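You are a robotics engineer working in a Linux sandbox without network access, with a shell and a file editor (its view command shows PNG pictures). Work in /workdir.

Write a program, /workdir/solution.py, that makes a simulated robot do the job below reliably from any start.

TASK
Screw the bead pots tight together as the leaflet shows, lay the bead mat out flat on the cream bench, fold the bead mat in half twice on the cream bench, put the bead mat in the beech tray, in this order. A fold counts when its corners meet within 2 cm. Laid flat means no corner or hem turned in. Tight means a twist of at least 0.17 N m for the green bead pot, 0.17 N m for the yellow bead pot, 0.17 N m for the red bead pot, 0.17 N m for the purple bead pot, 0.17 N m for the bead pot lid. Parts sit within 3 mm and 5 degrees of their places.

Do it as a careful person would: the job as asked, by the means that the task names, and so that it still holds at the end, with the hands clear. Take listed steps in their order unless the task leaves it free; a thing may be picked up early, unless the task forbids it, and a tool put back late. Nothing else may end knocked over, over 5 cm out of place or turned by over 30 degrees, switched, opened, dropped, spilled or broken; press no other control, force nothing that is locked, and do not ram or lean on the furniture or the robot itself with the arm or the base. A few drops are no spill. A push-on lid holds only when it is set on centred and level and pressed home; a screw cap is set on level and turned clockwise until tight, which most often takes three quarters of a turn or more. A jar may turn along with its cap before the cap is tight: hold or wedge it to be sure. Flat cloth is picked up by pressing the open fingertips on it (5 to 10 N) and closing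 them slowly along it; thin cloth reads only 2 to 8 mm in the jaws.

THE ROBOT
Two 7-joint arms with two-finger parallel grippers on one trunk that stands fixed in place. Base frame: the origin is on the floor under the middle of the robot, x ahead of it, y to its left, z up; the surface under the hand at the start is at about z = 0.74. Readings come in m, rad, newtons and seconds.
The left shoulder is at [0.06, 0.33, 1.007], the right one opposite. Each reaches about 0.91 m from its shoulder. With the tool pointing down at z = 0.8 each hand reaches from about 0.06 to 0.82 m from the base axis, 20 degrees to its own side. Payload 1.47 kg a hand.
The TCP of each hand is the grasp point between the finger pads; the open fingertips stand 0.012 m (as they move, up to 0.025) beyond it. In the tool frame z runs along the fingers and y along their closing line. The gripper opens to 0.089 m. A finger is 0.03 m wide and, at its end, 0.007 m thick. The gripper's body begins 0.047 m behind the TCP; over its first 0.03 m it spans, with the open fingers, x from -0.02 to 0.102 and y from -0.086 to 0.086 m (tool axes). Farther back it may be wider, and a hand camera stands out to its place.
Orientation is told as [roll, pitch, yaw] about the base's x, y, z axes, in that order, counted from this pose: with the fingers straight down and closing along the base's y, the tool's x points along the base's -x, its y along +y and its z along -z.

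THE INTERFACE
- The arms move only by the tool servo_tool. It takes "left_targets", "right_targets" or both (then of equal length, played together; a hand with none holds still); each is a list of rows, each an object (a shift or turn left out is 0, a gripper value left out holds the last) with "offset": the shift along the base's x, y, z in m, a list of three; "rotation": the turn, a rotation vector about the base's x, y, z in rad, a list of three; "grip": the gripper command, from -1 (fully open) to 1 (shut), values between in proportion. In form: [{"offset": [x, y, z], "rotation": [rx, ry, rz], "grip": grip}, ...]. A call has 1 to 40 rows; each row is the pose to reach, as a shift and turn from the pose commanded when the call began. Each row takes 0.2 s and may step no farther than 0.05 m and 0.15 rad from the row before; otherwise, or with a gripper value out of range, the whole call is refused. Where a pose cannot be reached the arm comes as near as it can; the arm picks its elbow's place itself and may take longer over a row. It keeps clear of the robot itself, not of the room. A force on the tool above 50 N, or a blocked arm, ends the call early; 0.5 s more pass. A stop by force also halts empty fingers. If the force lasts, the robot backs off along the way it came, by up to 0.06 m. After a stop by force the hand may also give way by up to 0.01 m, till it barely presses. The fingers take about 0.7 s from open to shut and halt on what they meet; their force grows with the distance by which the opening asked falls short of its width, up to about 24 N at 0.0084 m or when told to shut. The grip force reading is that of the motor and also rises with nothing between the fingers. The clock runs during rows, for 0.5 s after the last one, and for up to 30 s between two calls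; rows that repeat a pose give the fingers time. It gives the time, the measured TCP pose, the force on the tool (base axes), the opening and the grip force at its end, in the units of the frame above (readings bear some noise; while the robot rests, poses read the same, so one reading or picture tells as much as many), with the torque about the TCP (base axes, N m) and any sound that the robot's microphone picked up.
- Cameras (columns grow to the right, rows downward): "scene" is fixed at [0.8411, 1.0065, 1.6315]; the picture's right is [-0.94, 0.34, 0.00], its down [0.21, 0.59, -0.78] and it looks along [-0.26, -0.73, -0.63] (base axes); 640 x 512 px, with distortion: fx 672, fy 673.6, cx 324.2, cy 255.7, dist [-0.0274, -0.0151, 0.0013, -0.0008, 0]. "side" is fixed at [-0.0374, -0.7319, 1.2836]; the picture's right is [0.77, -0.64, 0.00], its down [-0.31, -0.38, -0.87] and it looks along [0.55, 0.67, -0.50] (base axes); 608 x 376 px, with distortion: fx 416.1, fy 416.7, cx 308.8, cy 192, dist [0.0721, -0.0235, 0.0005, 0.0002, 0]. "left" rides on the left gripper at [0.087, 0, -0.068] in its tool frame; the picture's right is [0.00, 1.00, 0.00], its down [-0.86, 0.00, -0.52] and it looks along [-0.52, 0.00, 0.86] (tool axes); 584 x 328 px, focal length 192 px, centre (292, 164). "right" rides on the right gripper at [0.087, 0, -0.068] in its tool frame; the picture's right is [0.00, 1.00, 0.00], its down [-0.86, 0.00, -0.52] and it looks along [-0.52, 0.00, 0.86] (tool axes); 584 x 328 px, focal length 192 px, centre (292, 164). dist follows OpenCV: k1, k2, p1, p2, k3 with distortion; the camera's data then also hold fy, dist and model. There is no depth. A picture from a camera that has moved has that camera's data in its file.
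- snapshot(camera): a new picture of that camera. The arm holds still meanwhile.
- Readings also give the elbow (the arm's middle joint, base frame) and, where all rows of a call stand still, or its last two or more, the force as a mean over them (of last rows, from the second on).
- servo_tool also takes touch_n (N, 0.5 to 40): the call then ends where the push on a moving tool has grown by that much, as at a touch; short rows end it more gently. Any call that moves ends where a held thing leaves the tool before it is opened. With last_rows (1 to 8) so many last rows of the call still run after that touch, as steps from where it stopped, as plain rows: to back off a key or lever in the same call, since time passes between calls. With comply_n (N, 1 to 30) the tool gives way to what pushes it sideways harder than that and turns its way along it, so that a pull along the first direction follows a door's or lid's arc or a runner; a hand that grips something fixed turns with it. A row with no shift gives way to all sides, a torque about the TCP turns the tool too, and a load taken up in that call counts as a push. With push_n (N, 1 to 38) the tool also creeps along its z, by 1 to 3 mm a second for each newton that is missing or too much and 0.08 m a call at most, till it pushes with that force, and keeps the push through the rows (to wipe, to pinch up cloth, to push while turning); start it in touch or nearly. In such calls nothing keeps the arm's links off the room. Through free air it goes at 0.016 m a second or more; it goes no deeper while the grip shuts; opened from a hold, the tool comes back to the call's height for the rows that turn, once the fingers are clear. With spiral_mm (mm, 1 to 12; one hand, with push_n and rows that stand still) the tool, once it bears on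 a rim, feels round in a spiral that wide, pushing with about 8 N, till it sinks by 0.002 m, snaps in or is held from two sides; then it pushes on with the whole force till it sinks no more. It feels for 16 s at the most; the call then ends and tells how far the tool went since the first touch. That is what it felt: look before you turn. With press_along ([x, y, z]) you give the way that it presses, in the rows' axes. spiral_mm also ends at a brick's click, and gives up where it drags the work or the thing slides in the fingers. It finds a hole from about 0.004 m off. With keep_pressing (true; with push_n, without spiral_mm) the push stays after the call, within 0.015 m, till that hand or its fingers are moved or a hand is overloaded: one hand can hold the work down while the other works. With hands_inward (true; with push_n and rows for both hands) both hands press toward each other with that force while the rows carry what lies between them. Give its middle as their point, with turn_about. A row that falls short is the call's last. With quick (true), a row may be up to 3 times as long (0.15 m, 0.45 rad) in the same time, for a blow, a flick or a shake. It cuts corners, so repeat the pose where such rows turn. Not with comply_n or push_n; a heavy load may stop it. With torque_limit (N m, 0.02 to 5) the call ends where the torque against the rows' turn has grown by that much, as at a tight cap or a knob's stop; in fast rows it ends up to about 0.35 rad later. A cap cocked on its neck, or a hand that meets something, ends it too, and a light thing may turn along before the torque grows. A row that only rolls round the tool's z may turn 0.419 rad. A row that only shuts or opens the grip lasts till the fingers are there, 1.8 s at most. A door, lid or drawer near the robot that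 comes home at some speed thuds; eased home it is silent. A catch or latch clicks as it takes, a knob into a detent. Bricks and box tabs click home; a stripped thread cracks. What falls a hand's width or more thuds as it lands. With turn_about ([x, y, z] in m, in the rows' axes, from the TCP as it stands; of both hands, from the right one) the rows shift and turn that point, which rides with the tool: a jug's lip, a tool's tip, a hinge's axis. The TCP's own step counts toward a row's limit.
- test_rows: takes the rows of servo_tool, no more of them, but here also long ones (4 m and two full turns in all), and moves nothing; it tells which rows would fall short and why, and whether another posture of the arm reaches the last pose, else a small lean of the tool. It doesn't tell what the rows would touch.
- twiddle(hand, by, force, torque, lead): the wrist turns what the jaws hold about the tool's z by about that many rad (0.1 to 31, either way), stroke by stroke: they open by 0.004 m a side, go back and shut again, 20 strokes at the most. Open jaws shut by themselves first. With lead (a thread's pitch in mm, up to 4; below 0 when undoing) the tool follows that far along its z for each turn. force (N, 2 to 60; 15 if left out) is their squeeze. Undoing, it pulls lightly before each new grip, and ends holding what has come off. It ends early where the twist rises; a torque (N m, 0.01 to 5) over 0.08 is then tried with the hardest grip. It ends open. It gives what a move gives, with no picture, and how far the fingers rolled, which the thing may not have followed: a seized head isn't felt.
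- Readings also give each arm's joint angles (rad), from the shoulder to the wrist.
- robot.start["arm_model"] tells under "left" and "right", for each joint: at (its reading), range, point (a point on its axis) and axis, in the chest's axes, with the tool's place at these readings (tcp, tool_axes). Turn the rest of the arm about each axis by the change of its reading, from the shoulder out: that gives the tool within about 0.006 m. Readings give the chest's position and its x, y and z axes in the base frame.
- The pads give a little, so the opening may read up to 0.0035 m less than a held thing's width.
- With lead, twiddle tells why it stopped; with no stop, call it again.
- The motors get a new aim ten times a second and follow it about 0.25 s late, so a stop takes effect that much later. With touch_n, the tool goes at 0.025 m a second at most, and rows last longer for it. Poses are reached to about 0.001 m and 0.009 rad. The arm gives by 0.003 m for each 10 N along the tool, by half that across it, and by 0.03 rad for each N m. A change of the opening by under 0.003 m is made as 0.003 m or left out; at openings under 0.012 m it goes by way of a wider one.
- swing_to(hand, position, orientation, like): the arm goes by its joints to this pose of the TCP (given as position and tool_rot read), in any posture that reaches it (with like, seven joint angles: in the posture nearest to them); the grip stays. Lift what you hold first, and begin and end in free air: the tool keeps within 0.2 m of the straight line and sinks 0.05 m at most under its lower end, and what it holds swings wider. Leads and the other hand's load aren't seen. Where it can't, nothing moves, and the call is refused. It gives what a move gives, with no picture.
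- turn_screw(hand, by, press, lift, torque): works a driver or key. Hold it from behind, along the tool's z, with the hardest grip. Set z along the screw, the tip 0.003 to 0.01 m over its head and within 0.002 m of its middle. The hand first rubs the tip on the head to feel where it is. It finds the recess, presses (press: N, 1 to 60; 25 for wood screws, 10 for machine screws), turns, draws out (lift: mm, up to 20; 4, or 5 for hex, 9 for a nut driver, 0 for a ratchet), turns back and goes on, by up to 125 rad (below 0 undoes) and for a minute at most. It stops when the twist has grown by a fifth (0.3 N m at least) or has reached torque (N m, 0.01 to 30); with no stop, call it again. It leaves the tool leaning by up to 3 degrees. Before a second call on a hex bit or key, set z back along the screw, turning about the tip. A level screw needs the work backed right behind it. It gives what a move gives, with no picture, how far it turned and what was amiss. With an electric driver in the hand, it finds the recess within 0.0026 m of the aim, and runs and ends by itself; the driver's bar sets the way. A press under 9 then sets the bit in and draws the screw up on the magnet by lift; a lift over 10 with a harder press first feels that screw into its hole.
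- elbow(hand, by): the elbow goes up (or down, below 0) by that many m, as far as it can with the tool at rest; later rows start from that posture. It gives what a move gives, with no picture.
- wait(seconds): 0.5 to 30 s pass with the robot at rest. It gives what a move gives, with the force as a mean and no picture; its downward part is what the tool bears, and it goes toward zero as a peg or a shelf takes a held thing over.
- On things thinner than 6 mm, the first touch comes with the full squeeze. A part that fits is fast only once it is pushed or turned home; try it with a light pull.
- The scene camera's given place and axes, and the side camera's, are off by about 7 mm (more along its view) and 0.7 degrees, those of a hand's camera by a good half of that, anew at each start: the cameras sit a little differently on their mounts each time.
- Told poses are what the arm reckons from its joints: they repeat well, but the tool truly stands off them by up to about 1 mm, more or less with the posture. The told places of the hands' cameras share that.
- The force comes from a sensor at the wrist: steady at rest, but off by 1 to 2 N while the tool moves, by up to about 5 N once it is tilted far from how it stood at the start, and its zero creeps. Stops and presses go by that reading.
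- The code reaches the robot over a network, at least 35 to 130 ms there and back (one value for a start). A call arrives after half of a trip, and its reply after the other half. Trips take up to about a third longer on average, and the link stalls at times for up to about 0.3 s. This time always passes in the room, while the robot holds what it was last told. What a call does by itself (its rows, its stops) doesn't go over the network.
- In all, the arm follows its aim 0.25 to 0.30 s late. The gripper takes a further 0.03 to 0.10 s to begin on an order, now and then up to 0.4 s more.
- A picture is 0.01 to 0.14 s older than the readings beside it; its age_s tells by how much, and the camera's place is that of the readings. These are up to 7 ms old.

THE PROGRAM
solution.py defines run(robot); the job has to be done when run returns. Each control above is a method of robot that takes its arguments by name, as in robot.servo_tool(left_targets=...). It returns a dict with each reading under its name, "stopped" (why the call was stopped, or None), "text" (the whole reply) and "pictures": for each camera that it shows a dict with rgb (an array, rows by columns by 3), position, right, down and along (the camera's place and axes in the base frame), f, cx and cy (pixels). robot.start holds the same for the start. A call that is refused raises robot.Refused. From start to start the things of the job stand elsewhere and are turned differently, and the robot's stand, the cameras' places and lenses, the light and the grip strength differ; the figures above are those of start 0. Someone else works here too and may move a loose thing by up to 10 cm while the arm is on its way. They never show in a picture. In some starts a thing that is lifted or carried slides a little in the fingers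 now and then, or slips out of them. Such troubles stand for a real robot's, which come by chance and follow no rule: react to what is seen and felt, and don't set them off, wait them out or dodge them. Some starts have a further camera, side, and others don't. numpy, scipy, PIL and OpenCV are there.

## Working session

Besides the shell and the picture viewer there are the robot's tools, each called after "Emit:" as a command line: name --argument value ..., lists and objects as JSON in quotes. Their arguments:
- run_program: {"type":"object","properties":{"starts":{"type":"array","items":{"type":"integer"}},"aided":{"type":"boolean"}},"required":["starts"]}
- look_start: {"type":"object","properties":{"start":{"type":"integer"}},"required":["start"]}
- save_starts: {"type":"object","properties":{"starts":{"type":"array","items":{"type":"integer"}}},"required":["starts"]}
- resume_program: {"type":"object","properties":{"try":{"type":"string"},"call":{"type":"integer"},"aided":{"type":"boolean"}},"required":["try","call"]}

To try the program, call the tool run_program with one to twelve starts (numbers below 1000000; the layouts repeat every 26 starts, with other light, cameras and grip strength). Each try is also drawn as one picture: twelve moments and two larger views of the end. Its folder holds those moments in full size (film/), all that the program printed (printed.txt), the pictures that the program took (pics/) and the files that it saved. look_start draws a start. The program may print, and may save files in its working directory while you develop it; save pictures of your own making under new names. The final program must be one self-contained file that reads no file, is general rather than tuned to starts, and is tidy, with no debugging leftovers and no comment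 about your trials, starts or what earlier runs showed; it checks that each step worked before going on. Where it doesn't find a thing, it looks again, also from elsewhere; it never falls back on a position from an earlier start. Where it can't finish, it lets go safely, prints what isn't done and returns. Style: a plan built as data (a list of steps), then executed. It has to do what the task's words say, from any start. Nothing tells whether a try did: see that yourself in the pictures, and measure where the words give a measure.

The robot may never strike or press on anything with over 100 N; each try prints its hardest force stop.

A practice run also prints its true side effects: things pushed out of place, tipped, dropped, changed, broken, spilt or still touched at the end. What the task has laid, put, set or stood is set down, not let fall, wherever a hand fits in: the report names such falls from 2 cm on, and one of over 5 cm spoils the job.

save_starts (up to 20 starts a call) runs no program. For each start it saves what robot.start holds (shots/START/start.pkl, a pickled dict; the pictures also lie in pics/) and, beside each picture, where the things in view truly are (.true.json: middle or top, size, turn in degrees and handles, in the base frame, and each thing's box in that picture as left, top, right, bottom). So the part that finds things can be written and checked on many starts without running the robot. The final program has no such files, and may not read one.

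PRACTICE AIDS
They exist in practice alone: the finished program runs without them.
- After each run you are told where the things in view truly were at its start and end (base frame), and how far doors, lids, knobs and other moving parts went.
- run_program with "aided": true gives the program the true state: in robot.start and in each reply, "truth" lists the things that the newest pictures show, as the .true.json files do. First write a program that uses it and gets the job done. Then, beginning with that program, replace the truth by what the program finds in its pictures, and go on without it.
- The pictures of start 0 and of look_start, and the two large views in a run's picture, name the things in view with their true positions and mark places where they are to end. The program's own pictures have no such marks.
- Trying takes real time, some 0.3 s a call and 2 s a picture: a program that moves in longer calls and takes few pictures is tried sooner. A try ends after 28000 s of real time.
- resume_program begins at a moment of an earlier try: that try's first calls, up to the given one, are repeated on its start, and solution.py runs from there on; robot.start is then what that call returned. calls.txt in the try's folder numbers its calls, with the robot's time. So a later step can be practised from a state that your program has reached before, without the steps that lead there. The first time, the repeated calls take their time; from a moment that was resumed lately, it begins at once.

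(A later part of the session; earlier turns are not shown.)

```bash
cd /workdir && ls dev dev/src && wc -l dev/src/*.py dev/*.py && cat dev/src/00_head.py dev/src/10_motion.py
```

```text
dev:
S.py
a.py
aid.py
base0.py
build.py
cl.py
exp.py
exp1.py
oo.py
sh.py
src
t1.py
u.py

dev/src:
00_head.py
10_motion.py
20_view.py
30_find.py
   68 dev/src/00_head.py
  158 dev/src/10_motion.py
  120 dev/src/20_view.py
  175 dev/src/30_find.py
    2 dev/S.py
   11 dev/a.py
   13 dev/aid.py
   58 dev/base0.py
    6 dev/build.py
  133 dev/cl.py
   12 dev/exp.py
   19 dev/exp1.py
    6 dev/oo.py
    9 dev/sh.py
   29 dev/t1.py
   34 dev/u.py
  853 total
"""Screw the bead pots into a tower, lay the bead mat flat, fold it twice, put it in the tray."""
import math
from dataclasses import dataclass, replace

import cv2
import numpy as np
from scipy import ndimage, optimize
from scipy.spatial.transform import Rotation

BENCH_Z = 0.74
SIDES = ("left", "right")
SHOULDER = {"left": np.array([0.06, 0.33, 1.007]), "right": np.array([0.06, -0.33, 1.007])}
OUTWARD = {"left": 1.0, "right": -1.0}
FULL_OPENING = 0.0888

BENCH_SIZE = np.array([0.60, 1.22])
LEAFLET_WIDTH, LEAFLET_DEPTH, LEAFLET_HEIGHT = 0.42, 0.195, 0.265
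TRAY_SIZE, TRAY_HEIGHT, TRAY_FLOOR, TRAY_HUE = np.array([0.26, 0.23]), 0.025, 0.005, 58
MAT_LONG, MAT_SHORT, MAT_HUE = 0.35, 0.25, -105
POT_RADIUS, BEAD_RADIUS, BEAD_HEIGHT, POT_PITCH = 0.025, 0.021, 0.025, 0.026


@dataclass(frozen=True)
class Part:
    """A pot or the lid; hue and strength are those of its colour against the cream bench."""
    name: str
    hue: float
    strength: float
    height: float = 0.031


BLUE = Part("blue bead pot", -110, 0.60)
LID = Part("bead pot lid", -103, 0.14, 0.013)
TOWER = (BLUE, Part("green bead pot", 178, 0.38), Part("yellow bead pot", 80, 0.55),
         Part("red bead pot", 20, 0.52), Part("purple bead pot", -64, 0.48), LID)


class Trouble(Exception):
    """A step could not be finished."""


def unit(v):
    v = np.asarray(v, float)
    return v / max(np.linalg.norm(v), 1e-9)


def dist(a, b):
    return float(np.linalg.norm(np.asarray(a, float) - np.asarray(b, float)))


def heading(v):
    return math.atan2(v[1], v[0])


def toward(angle):
    return np.array([math.cos(angle), math.sin(angle)])


def wrap(angle):
    return (angle + math.pi) % math.tau - math.pi


def above(xy, height):
    """The point (or points) at a height over the bench."""
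    xy = np.asarray(xy, float)[..., :2]
    return np.concatenate([xy, np.broadcast_to(BENCH_Z + np.asarray(height), xy.shape[:-1])[..., None]], -1)


# ---------------------------------------------------------------- moving the arms

TOOL_DOWN = np.diag([-1.0, 1.0, -1.0])


@dataclass(frozen=True)
class Pose:
    """A place of the TCP. Yaw is not wrapped; a positive pitch raises the hand's camera."""
    at: np.ndarray
    yaw: float
    pitch: float = 0.0
    width: float = None

    @property
    def axes(self):
        return Rotation.from_euler("yz", [self.pitch, self.yaw]).as_matrix() @ TOOL_DOWN

    def moved(self, dx=0.0, dy=0.0, dz=0.0, **changes):
        return replace(self, at=self.at + (dx, dy, dz), **changes)


def tip_length(width):
    """How far the fingertips stand beyond the TCP at an opening."""
    return math.sqrt(0.055 ** 2 - (0.0355 - (FULL_OPENING - width) / 2) ** 2) - 0.030


def grip_value(width):
    return float(np.clip(1 - 2 * width / FULL_OPENING, -1, 1))


def spare_reach(side, pose):
    """How much the arm could still stretch at a pose."""
    along = pose.axes[:, 2]
    out = pose.at - 0.247 * along - SHOULDER[side]
    across = out - (out @ along) * along
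    return 0.645 - np.linalg.norm(out - 0.076 * unit(across))


def bearing(side, xy):
    return heading(np.asarray(xy)[:2] - SHOULDER[side][:2])


def yaw_range(side, xy):
    """The yaws that the wrist takes with ease over a place, lowest first."""
    ahead = bearing(side, xy)
    ends = ahead + OUTWARD[side] * np.array([0.0, 5.5])
    return float(ends.min()), float(ends.max())


def yaws_like(side, xy, yaw, period=math.tau):
    low, high = yaw_range(side, xy)
    first = low + (yaw - low) % period
    return [float(y) for y in np.arange(first, high + 1e-9, period)]


class Arms:
    """The robot's controls in terms of absolute poses."""

    def __init__(self, robot):
        self.robot = robot
        self.now = robot.start

    def call(self, control, **arguments):
        self.now = getattr(self.robot, control)(**arguments)
        return self.now["stopped"]

    def read(self, side, name):
        return np.array(self.now[f"{side}_{name}"], float)

    def at(self, side):
        return self.read(side, "position")

    def opening(self, side):
        return float(self.read(side, "opening"))

    def axes(self, side):
        return Rotation.from_euler("xyz", self.read(side, "tool_rot")).as_matrix() @ TOOL_DOWN

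    def pose(self, side):
        axes = self.axes(side)
        yaw = heading(axes[:, 1]) - math.pi / 2
        rough = OUTWARD[side] * (self.read(side, "joint angles")[6] + math.pi)
        pitch = math.atan2(-axes[:2, 2] @ toward(yaw), -axes[2, 2])
        return Pose(self.at(side), rough + wrap(yaw - rough), pitch)

    def sampled(self, paths, step):
        """The paths of one or both hands, cut into rows of equal count."""
        last = {side: replace(self.pose(side), width=self.opening(side)) for side in paths}
        rows = {side: [] for side in paths}
        for leg in zip(*paths.values()):
            goals = dict(zip(paths, leg))
            count = max(max(1, math.ceil(dist(g.at, last[s].at) / step),
                            math.ceil(math.hypot(g.yaw - last[s].yaw, g.pitch - last[s].pitch) / 0.135))
                        for s, g in goals.items())
            for side, goal in goals.items():
                a = last[side]
                rows[side] += [Pose(a.at + t * (goal.at - a.at), a.yaw + t * (goal.yaw - a.yaw),
                                    a.pitch + t * (goal.pitch - a.pitch), goal.width)
                               for t in np.arange(1, count + 1) / count]
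                last[side] = goal
        return rows

    def follow(self, paths, step=0.04, settle=0, **options):
        """Moves through lists of poses, {side: [pose, ...]}; returns why it stopped early, if so."""
        rows = {side: poses + poses[-1:] * settle for side, poses in self.sampled(paths, step).items()}
        origin = {side: (self.at(side), self.axes(side)) for side in rows}
        while any(rows.values()):
            count = min(self.rows_in_call(poses, origin[side][1]) for side, poses in rows.items())
            targets = {f"{side}_targets": [self.row(pose, *origin[side]) for pose in poses[:count]]
                       for side, poses in rows.items()}
            stopped = self.call("servo_tool", **targets, **options)
            if stopped:
                return stopped
            origin = {side: (poses[count - 1].at, poses[count - 1].axes) for side, poses in rows.items()}
            rows = {side: poses[count:] for side, poses in rows.items()}
        return None

    @staticmethod
    def rows_in_call(poses, axes):
        turns = [Rotation.from_matrix(pose.axes @ axes.T).magnitude() for pose in poses[:40]]
        return next((i for i, turn in enumerate(turns) if turn > 2.95), len(turns))

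    @staticmethod
    def row(pose, at, axes):
        row = {"offset": (pose.at - at).tolist(),
               "rotation": Rotation.from_matrix(pose.axes @ axes.T).as_rotvec().tolist()}
        if pose.width is not None:
            row["grip"] = grip_value(pose.width)
        return row

    def go(self, side, *poses, **options):
        return self.follow({side: list(poses)}, **options)

    def go_exactly(self, side, pose, step=0.02):
        stopped = self.go(side, pose, step=step, settle=1)
        if not stopped and dist(self.at(side), pose.at) > 0.0005:
            stopped = self.go(side, pose, settle=1)
        return stopped

    def rows(self, side, rows, **options):
        return self.call("servo_tool", **{f"{side}_targets": rows}, **options)

    def grip(self, side, width):
        self.rows(side, [{"grip": grip_value(width)}])
        return self.opening(side)

    def roll(self, side, angle, step=0.4, **options):
        """Turns the upright tool on the spot, anticlockwise from above if positive."""
        count = math.ceil(abs(angle) / step)
        return self.rows(side, [{"rotation": [0, 0, angle * (i + 1) / count]} for i in range(count)], **options)

    def ease(self, side):
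        """Takes a push back, so that the arm no longer springs."""
        for _ in range(3):
            if self.read(side, "ft_force")[2] > 2.5:
                self.rows(side, [{}] * 3, push_n=1)
```

```bash
cd /workdir && cat dev/src/20_view.py dev/src/30_find.py
```

```text
# ---------------------------------------------------------------- pictures

class Grid:
    """Square cells on the bench plane; rows run along x, columns along y."""

    def __init__(self, low, high, cell):
        self.low, self.cell = np.asarray(low, float), cell
        self.xs, self.ys = (np.arange(a, b, cell) for a, b in zip(low, high))
        self.points = np.stack(np.meshgrid(self.xs, self.ys, indexing="ij"), -1)

    @classmethod
    def around(cls, xy, reach, cell):
        return cls(np.asarray(xy)[:2] - reach, np.asarray(xy)[:2] + reach, cell)

    def place(self, index):
        return self.low + np.asarray(index) * self.cell

    def best(self, values):
        index = np.unravel_index(np.argmax(values), values.shape)
        return self.place(index), float(values[index])

    def value(self, values, xy):
        index = np.moveaxis((np.asarray(xy) - self.low) / self.cell, -1, 0)
        return ndimage.map_coordinates(values.astype(np.float32), index, order=1)

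    def ring_mean(self, values, inner, outer):
        span = np.arange(-round(outer / self.cell), round(outer / self.cell) + 1) * self.cell
        radius = np.hypot(*np.meshgrid(span, span))
        kernel = ((radius >= inner) & (radius <= outer)).astype(np.float32)
        return cv2.filter2D(values.astype(np.float32), -1, kernel / kernel.sum())


class Camera:
    """What is learnt about a hand's camera: how it sits on its mount and how it shows the bench."""

    def __init__(self):
        self.mount = np.zeros(6)
        self.bench_chroma = None


class View:
    """A picture, with its colours told against those of the bench."""

    def __init__(self, picture, camera):
        self.camera = camera
        self.origin = np.array(picture["position"], float)
        self.frame = np.array([picture[axis] for axis in ("right", "down", "along")], float)
        self.focal = np.array([picture["f"], picture.get("fy", picture["f"])], float)
        self.centre = np.array([picture["cx"], picture["cy"]], float)
        self.lens = picture.get("dist")
        red, green, blue = np.moveaxis(np.log(np.asarray(picture["rgb"], np.float32) + 8), -1, 0)
        self.light = (red + green + blue) / 3
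        self.chroma = (red - green) / math.sqrt(2) + 1j * (red + green - 2 * blue) / math.sqrt(6)
        self.take_out_bench()
        self.clear = self.not_fingers()

    def take_out_bench(self):
        if self.camera.bench_chroma is None:
            patch = above(Grid.around(self.origin[:2] + (0.17, 0.0), (0.13, 0.35), 0.005).points, 0.0)
            bright = self.sample(self.light, patch, np.nan)
            bright = bright > np.nanpercentile(bright, 45)
            self.camera.bench_chroma = complex(*(np.median(self.sample(part, patch)[bright])
                                                 for part in (self.chroma.real, self.chroma.imag)))
        self.chroma -= self.camera.bench_chroma
        bench = (np.abs(self.chroma) < 0.06) & (self.light > np.percentile(self.light, 30))
        self.light -= np.median(self.light[bench]) if bench.sum() > 500 else np.percentile(self.light, 90)

    def not_fingers(self):
        tint = cv2.GaussianBlur((self.chroma * toward_hue(MAT_HUE)).real, (0, 0), 1.5)
        dark = ((self.light < -1.15) & (tint < 0.33)).astype(np.uint8)
        dark = cv2.morphologyEx(dark, cv2.MORPH_OPEN, np.ones((5, 5), np.uint8))
        return 1.0 - cv2.dilate(dark, np.ones((5, 5), np.uint8)).astype(np.float32)

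    def pixels(self, points, mount=None):
        mount = self.camera.mount if mount is None else mount
        seen = ((points - self.origin) @ self.frame.T - mount[:3]) @ Rotation.from_rotvec(mount[3:]).as_matrix()
        flat = seen[..., :2] / np.maximum(seen[..., 2:], 1e-3)
        if self.lens is not None:
            k1, k2, p1, p2, k3 = self.lens
            flat = np.clip(flat, -2.0, 2.0)
            square = (flat ** 2).sum(-1, keepdims=True)
            flat = (flat * (1 + square * (k1 + square * (k2 + square * k3)))
                    + 2 * flat * (flat @ (p2, p1))[..., None] + square * (p2, p1))
        return self.centre + self.focal * flat

    @staticmethod
    def at_pixels(image, pixels, outside=0.0):
        table = pixels.reshape(-1, pixels.shape[-2], 2).astype(np.float32)
        values = cv2.remap(np.ascontiguousarray(image, np.float32), np.clip(table, -9, 9999), None,
                           cv2.INTER_LINEAR, borderValue=outside)
        return values.reshape(pixels.shape[:-1])

    def sample(self, image, points, outside=0.0):
        return self.at_pixels(image, self.pixels(points), outside)

    def tint(self, hue, strength):
        """Each pixel's share, 0 to 1, of a colour."""
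        turned = self.chroma * toward_hue(hue)
        return np.clip((turned.real - 1.5 * np.maximum(np.abs(turned.imag) - 0.03, 0)) / strength, 0, 1)

    def grain(self):
        """How dotted the picture is about each pixel; plain edges do not count."""
        return np.sqrt(np.maximum(cv2.cornerMinEigenVal(self.light, 5), 0))

    def whiteness(self):
        """How much bluer and how much lighter than the bench the pale pixels are, and which they are."""
        pale = (np.abs(self.chroma) < 0.33) * self.clear
        return (self.chroma * toward_hue(LID.hue)).real / LID.strength, self.light / 0.35, pale

    def bare_bench(self):
        chroma = cv2.GaussianBlur(self.chroma.real, (0, 0), 1) + 1j * cv2.GaussianBlur(self.chroma.imag, (0, 0), 1)
        lines = np.abs(cv2.GaussianBlur(self.light, (0, 0), 0.8) - cv2.GaussianBlur(self.light, (0, 0), 2.0))
        return ((np.abs(chroma) < 0.14) & ((chroma * toward_hue(LID.hue)).real < 0.075)
                & (cv2.GaussianBlur(lines, (0, 0), 1.5) < 0.03)).astype(np.float32)


def toward_hue(hue):
    return np.complex64(np.exp(-1j * math.radians(hue)))


# ---------------------------------------------------------------- finding things

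@dataclass(frozen=True)
class Box:
    """A rectangle on the bench plane; the first of its sizes runs along its yaw."""
    centre: np.ndarray
    size: np.ndarray
    yaw: float = 0.0

    def local(self, xy):
        return (np.asarray(xy)[..., :2] - self.centre) @ np.array([toward(self.yaw), toward(self.yaw + math.pi / 2)]).T

    def outside(self, xy):
        """The distance from the rim, below zero within."""
        over = np.abs(self.local(xy)) - self.size / 2
        return np.linalg.norm(np.maximum(over, 0), axis=-1) + np.minimum(over.max(-1), 0)

    @property
    def low(self):
        return self.centre - self.size / 2

    @property
    def high(self):
        return self.centre + self.size / 2


def fused(views, grid, image, height=0.0):
    """The mean over the views of image(view) on the grid, and how many views see each cell."""
    points = above(grid.points, height)
    seen = [view.sample(view.clear, points) for view in views]
    total = sum(view.sample(image(view), points) * weight for view, weight in zip(views, seen))
    return total / np.maximum(sum(seen), 1e-3), sum(seen)


def fit_box(grid, evidence, size, yaws):
    """The rectangle that has most evidence just inside its rim and least just outside, and its score."""
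    offsets = Grid.around((0, 0), math.ceil((np.linalg.norm(size) / 2 + 0.05) / grid.cell) * grid.cell
                          + grid.cell / 4, grid.cell).points + grid.cell / 4
    best = None, -np.inf
    for yaw in yaws:
        rim = Box(np.zeros(2), size, yaw).outside(offsets)
        kernel = (np.clip(-rim / grid.cell, -1, 1) * (np.abs(rim) < 0.04)).astype(np.float32)
        centre, score = grid.best(cv2.filter2D(evidence.astype(np.float32), -1, kernel / np.abs(kernel).sum(),
                                               borderType=cv2.BORDER_CONSTANT))
        if score > best[1]:
            best = Box(centre, size, float(yaw)), score
    return best


def find_bench(views):
    grid = Grid((0.05, -1.25), (1.15, 1.35), 0.005)
    share, seen = fused(views, grid, View.bare_bench)
    bench, score = fit_box(grid, (2 * share - 1) * np.minimum(seen, 1), BENCH_SIZE, [0.0])
    return bench if score > 0.25 else None


def find_leaflet(views, bench):
    grid = Grid(bench.low + (0.25, 0.0), bench.high + (0.05, 0.0), 0.004)
    points = above(grid.points, 0.0)
    bare = np.max([view.sample(view.bare_bench() * view.clear, points) for view in views], axis=0)
    seen = np.max([view.sample(view.clear, points) for view in views], axis=0)
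    evidence = (1 - 2 * bare) * seen * (bench.outside(grid.points) < -0.02)
    leaflet, score = fit_box(grid, evidence, np.array([LEAFLET_DEPTH, LEAFLET_WIDTH]), np.radians(np.arange(-16, 17, 2)))
    return leaflet if score > 0.25 else None


def find_tray(views, bench):
    grid = Grid(bench.low, bench.high, 0.004)
    share, seen = fused(views, grid, lambda view: view.tint(TRAY_HUE, 0.3), TRAY_HEIGHT * 0.7)
    evidence = (2 * share - 1) * np.minimum(seen, 1) * (bench.outside(grid.points) < -0.01)
    tray, score = fit_box(grid, evidence, TRAY_SIZE, np.radians(np.arange(-90, 90, 2)))
    return tray if score > 0.4 else None


def mat_share(view):
    return view.tint(MAT_HUE, 0.5)


def part_response(view, part, grid, foot):
    """How much each cell looks like the middle of a part, and whether the view shows the cell."""
    points = above(grid.points, foot + 0.013)
    seen = view.sample(view.clear, points)

    def contrast(image, weight, inner, outer):
        values = view.sample(image, points) * weight
        middle, ring = (grid.ring_mean(values, *span) / np.maximum(grid.ring_mean(weight, *span), 0.05)
                        for span in ((0, 0.018), (inner, outer)))
        return middle, ring

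    if part is LID:
        bluer, lighter, pale = view.whiteness()
        pale = view.sample(pale, points)
        gains = [np.subtract(*contrast(image, pale, 0.032, 0.042)) for image in (bluer, lighter)]
        response = np.clip(np.minimum(*gains), 0, 1) * grid.ring_mean(pale, 0, 0.02) ** 2
    else:
        middle, ring = contrast(view.tint(part.hue, part.strength), seen, 0.042, 0.052)
        response = middle - ring
        if part is BLUE:
            grain = grid.ring_mean(view.sample(view.grain(), points), 0, 0.013)
            response = (middle - 0.5 * ring) * np.clip(grain / 0.02, 0, 1)
    return response, np.clip(5 * grid.ring_mean(seen, 0, 0.025) - 4, 0, 1)


def spot(views, part, grid, foot=0.0, allowed=True):
    """The rough place of a part by all views together, and how sure it is."""
    responses, weights = np.moveaxis([part_response(view, part, grid, foot) for view in views], 1, 0)
    return grid.best((responses * weights).sum(0) / np.maximum(weights.sum(0), min(len(views), 1.5)) * allowed)


def outline(view, part, xy, foot):
    """Points on the part's clearest edges, about its axis, with their outward directions and weights."""
    facing = heading(view.origin[:2] - xy)
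    if part is LID:
        arcs = [(np.linspace(0, math.tau, 48, endpoint=False), POT_RADIUS, part.height, 1.0)]
    else:
        arcs = [(facing + np.linspace(-1.5, 1.5, 32), POT_RADIUS, 0.0, 1.0),
                (facing + math.pi + np.linspace(-1.3, 1.3, 20), BEAD_RADIUS, BEAD_HEIGHT, 0.3)]
    rows = [(radius * math.cos(a), radius * math.sin(a), foot + z, math.cos(a), math.sin(a), 0.0, weight)
            for angles, radius, z, weight in arcs for a in angles]
    rows = np.array(rows)
    return rows[:, :3], rows[:, 3:6], rows[:, 6]


def fit_part(view, part, guess, foot=0.0, reach=0.012):
    """The part's axis from its outline in one view, and the outline's contrast."""
    if part is LID:
        bluer, lighter, pale = view.whiteness()
        image = np.where(pale > 0, np.clip(bluer, -1, 2) * 0.4 + lighter * 0.6, 0.0)
    else:
        image = view.tint(part.hue, part.strength * 1.3)
    points, outward, weights = outline(view, part, guess, foot)
    middle = above(guess, 0.0)
    normals = view.pixels(middle + points + 0.001 * outward) - view.pixels(middle + points)
    normals *= 1.3 / np.linalg.norm(normals, axis=-1, keepdims=True)
    xy, contrast = np.asarray(guess, float), 0.0
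    for span, cell in ((reach, 0.001), (0.00125, 0.00025)):
        grid = Grid.around(xy, span + cell / 4, cell)
        pixels = view.pixels(above(grid.points, 0.0)[:, :, None] + points)
        seen = view.at_pixels(view.clear, pixels + normals) * weights
        steps = np.clip(view.at_pixels(image, pixels - normals) - view.at_pixels(image, pixels + normals), -0.3, 0.8)
        xy, contrast = grid.best((steps * seen).sum(-1) / np.maximum(seen.sum(-1), 0.8 * weights.sum()))
    return xy, contrast


@dataclass(frozen=True)
class Sighting:
    """Where a view shows a point on the axis of a part that has not moved since a certain time."""
    view: View
    landmark: tuple
    xy: np.ndarray
    height: float
    pixel: np.ndarray


def calibrate(cameras, sightings):
    """Fits the cameras' mounts and the landmarks to all sightings; returns the landmarks' places."""
    landmarks = {sighting.landmark: sighting.xy for sighting in sightings}
    index = {landmark: i for i, landmark in enumerate(landmarks)}
    spread = np.tile(np.repeat([0.004, 0.007], 3), len(cameras))

    def errors(values):
        mounts = dict(zip(cameras, (values[:spread.size] * spread).reshape(-1, 6)))
        places = values[spread.size:].reshape(-1, 2)
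        misses = [s.view.pixels(above(places[index[s.landmark]], s.height), mounts[s.view.camera]) - s.pixel
                  for s in sightings]
        return np.concatenate([np.ravel(misses) / 0.4, values[:spread.size] * 0.7])

    first = np.concatenate([np.concatenate([camera.mount for camera in cameras]) / spread, *landmarks.values()])
    scale = np.concatenate([np.ones(spread.size), np.full(2 * len(landmarks), 0.002)])
    values = optimize.least_squares(errors, first, x_scale=scale, loss="soft_l1", max_nfev=25).x
    for camera, mount in zip(cameras, (values[:spread.size] * spread).reshape(-1, 6)):
        camera.mount = mount
    return dict(zip(landmarks, values[spread.size:].reshape(-1, 2)))
```

```bash
cd /workdir && cat dev/u.py dev/S.py dev/build.py dev/aid.py dev/cl.py dev/exp.py dev/t1.py dev/oo.py dev/sh.py
```

```text
import pickle, json, numpy as np, cv2, glob, os
def load(s): return pickle.load(open(f'/workdir/shots/{s}/start.pkl','rb'))
def truth(s):
    out={}
    for f in glob.glob(f'/workdir/shots/{s}/pics/*.true.json'):
        for t in json.load(open(f))['things']:
            n=t['name']+('/top' if 'top' in t else '')
            out.setdefault(n,t)
    return out
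def save(name,rgb,scale=1):
    if scale!=1: rgb=cv2.resize(rgb,None,fx=scale,fy=scale,interpolation=cv2.INTER_CUBIC)
    cv2.imwrite('/workdir/view/'+name+'.png',rgb[...,::-1] if rgb.ndim==3 else rgb)
def sheet(ims,cols,labels=None):
    h=max(i.shape[0] for i in ims); w=max(i.shape[1] for i in ims)
    rows=(len(ims)+cols-1)//cols
    o=np.zeros((rows*h,cols*w,3),np.uint8)
    for k,i in enumerate(ims):
        if i.ndim==2: i=np.dstack([i]*3)
        r,c=divmod(k,cols); o[r*h:r*h+i.shape[0],c*w:c*w+i.shape[1]]=i
        if labels is not None: cv2.putText(o,str(labels[k]),(c*w+4,r*h+16),0,0.55,(255,255,0),2)
    return o
def proj(p,P):
    d=np.array(P,float)-p['position']; z=d@p['along']
    x=(d@p['right'])/z; y=(d@p['down'])/z
    if 'dist' in p:
        k1,k2,p1,p2,k3=p['dist']; r=x*x+y*y; s=1+k1*r+k2*r*r+k3*r**3
        x,y=x*s+2*p1*x*y+p2*(r+2*x*x),y*s+p1*(r+2*y*y)+2*p2*x*y
    return np.stack([p['cx']+p['f']*x,p['cy']+p.get('fy',p['f'])*y],-1)
def loadpic(f):
    f=f[:-4] if f.endswith('.png') else f
    p=json.load(open(f+'.json'))
    for k in('position','right','down','along','dist'):
        if k in p: p[k]=np.array(p[k])
    p['rgb']=np.ascontiguousarray(cv2.imread(f+'.png')[...,::-1]); return p
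import glob
exec(''.join(open(f).read() for f in sorted(glob.glob('/workdir/dev/src/*.py'))))
import sys,glob
src=''.join(open(f).read() for f in sorted(glob.glob('/workdir/dev/src/*.py')))
src=src.rstrip()+'\n'
for f in sys.argv[1:]: src+='\n\n'+open(f).read()
open('/workdir/solution.py','w').write(src)
compile(src,'solution.py','exec')
def thing(r,name):
    for t in r.get('truth',[]):
        if t['name']==name and 'centre' in t: return t
def brief(a,tag,h):
    r=a.now
    print(f"{tag} t={r['time_s']:.1f} p={r[h+'_position']} rot={r[h+'_tool_rot']} F={r[h+'_ft_force']} T={r[h+'_ft_torque']} o={r[h+'_opening']} ff={r[h+'_finger_force']} {(r['stopped'] or '')[:70]}")
def tr(a,cam,*names,quiet=False):
    r=a.robot.snapshot(camera=cam); out=[]
    for n in names:
        t=thing(r,n) or thing(a.robot.snapshot(camera='scene'),n) or thing(a.robot.snapshot(camera='side'),n)
        out.append(t and (t['name'][:4],t['centre'],t['yaw'],t['tilt']))
    if not quiet: print('      ',out)
    return out
def mat(a):
    for cam in('scene','side','left','right'):
        r=a.robot.snapshot(camera=cam)
        t=thing(r,'bead mat')
        if t: return t
def C(a,tag=''):
    t=mat(a); c=np.array(t['own_corners']); print(tag,'corners',(c-[0,0,.74]).round(3).tolist(),'open',t['lies_open'],'top',round(t['top_z']-.74,3),'t',a.now['time_s']); return c
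def pinch(a,goals,w=.04):
    """goals {side:(xy,yaw)}"""
    a.follow({s:[Pose(above(p,.07),y,0,w)] for s,(p,y) in goals.items()})
    a.follow({s:[Pose(above(p,tip_length(w)+.012),y,0,w)] for s,(p,y) in goals.items()},settle=1)
    for s,(p,y) in goals.items():
        a.go(s,Pose(above(p,tip_length(w)-.006),y),step=.004,touch_n=4)
    n=8; g0=grip_value(w)
    a.call('servo_tool',push_n=7,**{s+'_targets':[{'grip':g0+(1-g0)*(i+1)/n} for i in range(n)]+[{'grip':1}] for s in goals})
    for s in goals: brief(a,'pinched',s)
def ortho(p,c,half=.3,px=.0015):
    n=int(2*half/px); u=(np.arange(n)-n/2)*px
    P=np.stack([c[0]-u[:,None]+0*u,c[1]-u[None,:]+0*u[:,None],np.full((n,n),.742)],-1)
    d=P-p['position']; z=d@p['along']
    return cv2.remap(p['rgb'],(p['cx']+p['f']*(d@p['right'])/z).astype('f'),(p['cy']+p['f']*(d@p['down'])/z).astype('f'),cv2.INTER_LINEAR)
COUNT=[0]
def top(a,h,c,tag,z=.25):
    a.go(h,Pose(above(c+np.array([.03,0]),z),0,.4))
    r=a.robot.snapshot(camera=h); p=r['pictures'][h]
    im=ortho(p,c); t=thing(r,'bead mat')
    for k,q in enumerate(t['own_corners']):
        cv2.putText(im,str(k),(int(200-(q[1]-c[1])/.0015)-4,int(200-(q[0]-c[0])/.0015)+4),0,.45,(255,60,0),1)
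    COUNT[0]+=1; cv2.imwrite(f'o{COUNT[0]:02d}_{tag}.png',im[40:360,:,::-1])
    c=np.array(t['own_corners']); print(tag,'corners',(c-[0,0,.74]).round(3).tolist(),'open',t['lies_open'],'top',round(t['top_z']-.74,3),'t',a.now['time_s']); return c
def near_yaw(s,p,y,cur):
    return min([y+k*math.pi for k in range(-4,5)],key=lambda v:abs(v-cur))
def sides(c): return [round(dist(c[i],c[(i+1)%4]),3) for i in range(4)]
def release(a,hands,w=.05):
    for s in hands: a.go(s,a.pose(s).moved(dz=-.02),step=.004,touch_n=2)
    n=5
    a.call('servo_tool',push_n=2,**{s+'_targets':[{'grip':1+(grip_value(w)-1)*(i+1)/n} for i in range(n)]+[{}] for s in hands})
    a.follow({s:[a.pose(s).moved(dz=.08)] for s in hands},step=.02)
def relay(a,c,iL,iR,mode,yc=.08,x0=.237,inset=.022):
    g={}
    for s,i,j in(('left',iL,iR),('right',iR,iL)):
        k=(2*i-j)%4
        e1=unit(c[j][:2]-c[i][:2]); e2=unit(c[k][:2]-c[i][:2])
        hem=heading(c[iL][:2]-c[iR][:2])
        p=c[i][:2]+unit(e1+e2)*inset*1.414
        y={'along':hem-math.pi/2,'across':hem,'diag':heading(e1+e2)}[mode]
        g[s]=(p,near_yaw(s,p,y,OUTWARD[s]*.8))
    pinch(a,g,.05 if mode=='diag' else .04)
    turn=math.pi/2-hem; Y={s:g[s][1]+turn for s in SIDES}; print(Y)
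    a.follow({s:[a.pose(s).moved(dz=.08)] for s in SIDES},step=.02)
    for w in(.26,.28,.29,.30,.31):
        a.follow({s:[Pose(above((x0+.03,yc+OUTWARD[s]*w/2),.30),Y[s])] for s in SIDES},step=.03,settle=3); print(w,a.read('left','ft_force'),a.read('right','ft_force'),a.opening('left'),a.opening('right'))
        if a.read('right','ft_force')[1]-a.read('left','ft_force')[1]>1.5: break
    C(a,'hung')
    a.follow({s:[Pose(above((x0+x,yc+OUTWARD[s]*w/2),h),Y[s]) for x,h in((-.02,.28),(.26,.045),(.31,.035))] for s in SIDES},step=.025)
    release(a,SIDES)
    a.go('left',Pose(np.array([.33,.42,1.]),0))
    c=top(a,'right',np.array([x0+.19,yc]),mode); print(sides(c)); return c
def close(a,h,p,y,tag):
    a.go(h,Pose(above(p,.06),y,0,.088)); r=a.robot.snapshot(camera=h); q=r['pictures'][h]
    COUNT[0]+=1; cv2.imwrite(f'o{COUNT[0]:02d}_{tag}.png',cv2.resize(q['rgb'][85:235,212:372,::-1],None,fx=2,fy=2,interpolation=cv2.INTER_CUBIC))
    t=thing(r,'bead mat'); c=np.array(t['own_corners']); print(tag,(c-[0,0,.74]).round(3).tolist(),t['lies_open'],round(t['top_z']-.74,3),a.now['time_s']); return c
def pinch2(a,goals,w=.04,force=7):
    """goals {side:(xy of the finger that stays, direction to the other finger, yaw)}"""
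    a.follow({s:[Pose(above(p+d*w/2,h),y,0,w) for h in(.06,tip_length(w)+.004)] for s,(p,d,y) in goals.items()},settle=1)
    n=6
    a.call('servo_tool',push_n=force,**{s+'_targets':[{}]*3+[{'grip':grip_value(w*(1-t)),'offset':[*(-d*w/2*t),0]} for t in np.r_[np.arange(1,n+1)/n,1]] for s,(p,d,y) in goals.items()})
    for s in goals: brief(a,'pinched',s)
def release2(a,dirs,w=.05,force=2,h=.026):
    a.follow({s:[replace(a.pose(s),at=above(a.at(s),h))] for s in dirs},step=.01)
    n=5
    a.call('servo_tool',push_n=force,**{s+'_targets':[{}]*2+[{'grip':grip_value(w*t),'offset':[*(d*w/2*t),0]} for t in np.r_[np.arange(1,n+1)/n,1]] for s,d in dirs.items()})
    for s in dirs: brief(a,'released',s)
    a.follow({s:[a.pose(s).moved(dz=.08)] for s in dirs},step=.03)
def edge_pinch(a,c,iL,iR,w=.04,inset=.018,edge=.004):
    g={}; hem=heading(c[iL][:2]-c[iR][:2])
    for s,i,j in(('left',iL,iR),('right',iR,iL)):
        k=(2*i-j)%4
        e1=unit(c[j][:2]-c[i][:2]); e2=unit(c[k][:2]-c[i][:2])
        g[s]=(c[i][:2]+e1*(w+edge)+e2*inset,-e1,hem-math.pi/2)
    pinch2(a,g,w); return dist(a.at('left'),a.at('right'))
def relay2(a,c,iL,iR,sign,yc=.08,x0=.237,**k):
    w=edge_pinch(a,c,iL,iR,**k)
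    a.follow({s:[a.pose(s).moved(dz=.05)] for s in SIDES},step=.02)
    xs=(x0-.0,x0+.26,x0+.30) if sign>0 else (x0+.33,x0+.08,x0+.05)
    for w in(w,w+.007,w+.014,w+.021,w+.028):
        a.follow({s:[Pose(above((xs[0],yc+OUTWARD[s]*w/2),.29),0)] for s in SIDES},step=.04,settle=2); print(round(w,3),a.read('left','ft_force'),a.read('right','ft_force'),a.opening('left'),a.opening('right'))
        if a.read('right','ft_force')[1]-a.read('left','ft_force')[1]>1.2: break
    C(a,'hung')
    a.follow({s:[Pose(above((x,yc+OUTWARD[s]*w/2),h),0) for x,h in((xs[1],.045),(xs[2],.03))] for s in SIDES},step=.03)
    release2(a,{s:np.array([0,OUTWARD[s]]) for s in SIDES})
    return view(a,f'relay{sign}')
def view(a,tag,M=np.array([.42,.08])):
    a.go('left',Pose(np.array([.36,.42,.95]),0))
    a.go("right",Pose(above(M+[.05,0],.27),0,.4,.088))
    r=a.robot.snapshot(camera='right'); p=r['pictures']['right']
    im=ortho(p,M,.24,.0012); t=thing(r,'bead mat')
    for k,q in enumerate(t['own_corners']):
        cv2.circle(im,(int(200-(q[1]-M[1])/.0012),int(200-(q[0]-M[0])/.0012)),2,[(255,0,0),(0,255,0),(255,255,0),(255,255,255)][k],-1)
    COUNT[0]+=1; cv2.imwrite(f'o{COUNT[0]:02d}_{tag}.png',im[50:350,15:385,::-1])
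    c=np.array(t['own_corners']); print(tag,(c-[0,0,.74]).round(3).tolist(),'open',t['lies_open'],'top',round(t['top_z']-.74,3),'t',a.now['time_s'],sides(c)); return c
def pinch3(a,goals,w=.04,force=7,h0=0):
    """goals {side:(xy,yaw)} symmetric"""
    a.follow({s:[Pose(above(p,h),y,0,w) for h in(.07,tip_length(w)+.004+h0)] for s,(p,y) in goals.items()},settle=1)
    n=7
    a.call('servo_tool',push_n=force,**{s+'_targets':[{}]*4+[{'grip':grip_value(w*(1-t))} for t in np.r_[np.arange(1,n+1)/n,1]] for s in goals})
    for s in goals: brief(a,'pinched',s)
def drop(a,hands,w=.025):
    a.call('servo_tool',**{s+'_targets':[{'grip':grip_value(w)}] for s in hands})
    a.follow({s:[a.pose(s).moved(dz=.08)] for s in hands},step=.03)
def fold1(a,c,sign=1):
    L=(c[0]+c[3])[:2]/2; R=(c[1]+c[2])[:2]/2
    if L[1]<R[1]: L,R=R,L
    u=unit(L-R); y=heading(u)
    pinch3(a,{'left':(L-u*.018,y),'right':(R+u*.018,y-math.pi)})
    P={s:a.at(s)[:2] for s in SIDES}; Y={s:a.pose(s).yaw for s in SIDES}; n=sign*toward(y-math.pi/2)
    a.follow({s:[Pose(above(P[s]-n*.0,.17),Y[s])] for s in SIDES},step=.025,settle=2); C(a,'hung'); brief(a,'','left'); brief(a,'','right')
    a.follow({s:[Pose(above(P[s]+n*d,h),Y[s]) for d,h in((-.06,.17),(.08,.04),(.11,.032))] for s in SIDES},step=.025,settle=1); C(a,'laid')
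    drop(a,SIDES)
    return view(a,'fold1')
def fold2(a,c,h='right',w=.06,force=9):
    A=(c[0]+c[3])[:2]/2; B=(c[1]+c[2])[:2]/2
    u=unit(A-B) if A[1]>B[1] else unit(B-A); y=heading(u)-math.pi/2
    n=toward(y); m=(A+B)/2
    sp=np.sign((np.array(mat(a)['centre'][:2])-m)@n)*n
    p=m+sp*.055
    pinch3(a,{h:(p,y)},w,force)
    if a.opening(h)<.001: return
    a.go(h,Pose(above(p,.23),y),step=.025,settle=2); C(a,'hung2'); brief(a,'',h)
    a.robot.snapshot(camera='side')
    a.go(h,*[Pose(above(p+u*d,z),y) for d,z in((.05,.225),(-.13,.05),(-.16,.036))],step=.025,settle=1); C(a,'laid2')
    drop(a,[h],.03)
    return view(a,'fold2')
import pickle
def run(robot):
    a=Arms(robot); out=[(s,robot.start['pictures'][s]) for s in SIDES]
    y0=(a.at('left')[1]+a.at('right')[1])/2-.04
    def shots():
        for s in SIDES: out.append((s,robot.snapshot(camera=s)['pictures'][s]))
    a.follow({s:[Pose(above((.42,y0+OUTWARD[s]*.3),.27),0,.25)] for s in SIDES},settle=1); shots()
    a.follow({s:[Pose(above((.47,y0-.04+OUTWARD[s]*.2),.17),OUTWARD[s]*.8,0)] for s in SIDES})
    for turn in (2.2,1.7):
        n=math.ceil(turn/.4)
        a.call('servo_tool',**{s+'_targets':[{'rotation':[0,0,OUTWARD[s]*turn*min(1,(i+1)/n)]} for i in range(n+1)] for s in SIDES}); shots()
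    pickle.dump(out,open('survey.pkl','wb'))
import sys,time
from u import *
from S import *
import S
def test(V,s,verbose=True):
    t=truth(s); cams={h:Camera() for h in SIDES}; t0=time.time()
    views=[View(p,cams[c]) for c,p in V]
    b=find_bench(views); tb=np.array(t['cream bench/top']['top'][:2])
    if b is None: print(s,'no bench'); return
    lf=find_leaflet(views,b); tr=find_tray(views,b)
    o=f"{s} bench{np.round((b.centre-tb)*1000).astype(int)} leaf"+(f"{np.round((lf.centre-(np.array(t['bead pot leaflet']['centre'][:2]) if 'bead pot leaflet' in t else tb+[.194,0]))*1000).astype(int)}{round(math.degrees(lf.yaw))}{'' if 'bead pot leaflet' in t else '?'}" if lf else 'NONE')
    o+=" tray"+(f"{np.round((tr.centre-t['beech tray/top']['top'][:2])*1000).astype(int)}{round((math.degrees(tr.yaw)-t['beech tray/top']['yaw'])%180-90)}" if tr else 'NONE')
    g=Grid(b.low,b.high,.003); ok=(lf.outside(g.points)>.015) if lf else True
    sg=[]; rough=[]
    for p in TOWER:
        xy,q=spot(views,p,g,0,ok); T=np.array(t[p.name]['centre'][:2])
        rough.append(f"{dist(xy,T)*1000:.0f}({q:.2f})")
        for v in views:
            f,c=fit_part(v,p,xy); h=p.height if p is LID else 0
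            if c>.2: sg.append(Sighting(v,(p,0),f,h,v.pixels(above(f,h))))
    L=calibrate(list(cams.values()),sg)
    o+=' '+' '.join(rough)+f' n={len(sg)} '+str([round(dist(L[k],t[k[0].name]['centre'][:2])*1000,1) for k in L])+f' {time.time()-t0:.1f}s'
    print(o)
    if verbose:
        r=np.array([x.view.pixels(above(L[x.landmark],x.height))-x.pixel for x in sg]); print('   res',np.percentile(np.linalg.norm(r,axis=1),[50,80,95]).round(2),[(c.mount*1000).round(1).tolist() for c in cams.values()])
    return views,b
if __name__=='__main__':
    for s in (0,2,5,9,12,18):
        V=pickle.load(open(f'../runs/022_start{s}/survey.pkl','rb')); test(V,s)
import sys
from u import *
d=glob.glob(f'/workdir/runs/{sys.argv[1]}*')[0]; sc=float(sys.argv[2]) if len(sys.argv)>2 else 1
fs=sorted(glob.glob(d+'/o*.png'))
ims=[cv2.resize(cv2.imread(f)[...,::-1],None,fx=sc,fy=sc,interpolation=cv2.INTER_AREA) for f in fs]
save('s',sheet(ims,min(len(ims),max(1,1500//ims[0].shape[1])),[os.path.basename(f)[:-4] for f in fs]))
import sys
from u import *
# usage: sh.py run cols scale name...   -> view/s.png
run=sys.argv[1]; cols=int(sys.argv[2]); sc=float(sys.argv[3])
d=glob.glob(f'/workdir/runs/{run}*')[0]
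fs=[]
for a in sys.argv[4:]: fs+=sorted(glob.glob(f'{d}/{a}.png')) or sorted(glob.glob(f'{d}/pics/{a}*.png'))
ims=[cv2.resize(cv2.imread(f)[...,::-1],None,fx=sc,fy=sc,interpolation=cv2.INTER_CUBIC if sc>1 else cv2.INTER_AREA) for f in fs]
save('s',sheet(ims,cols,[os.path.basename(f)[:-4] for f in fs]))
```

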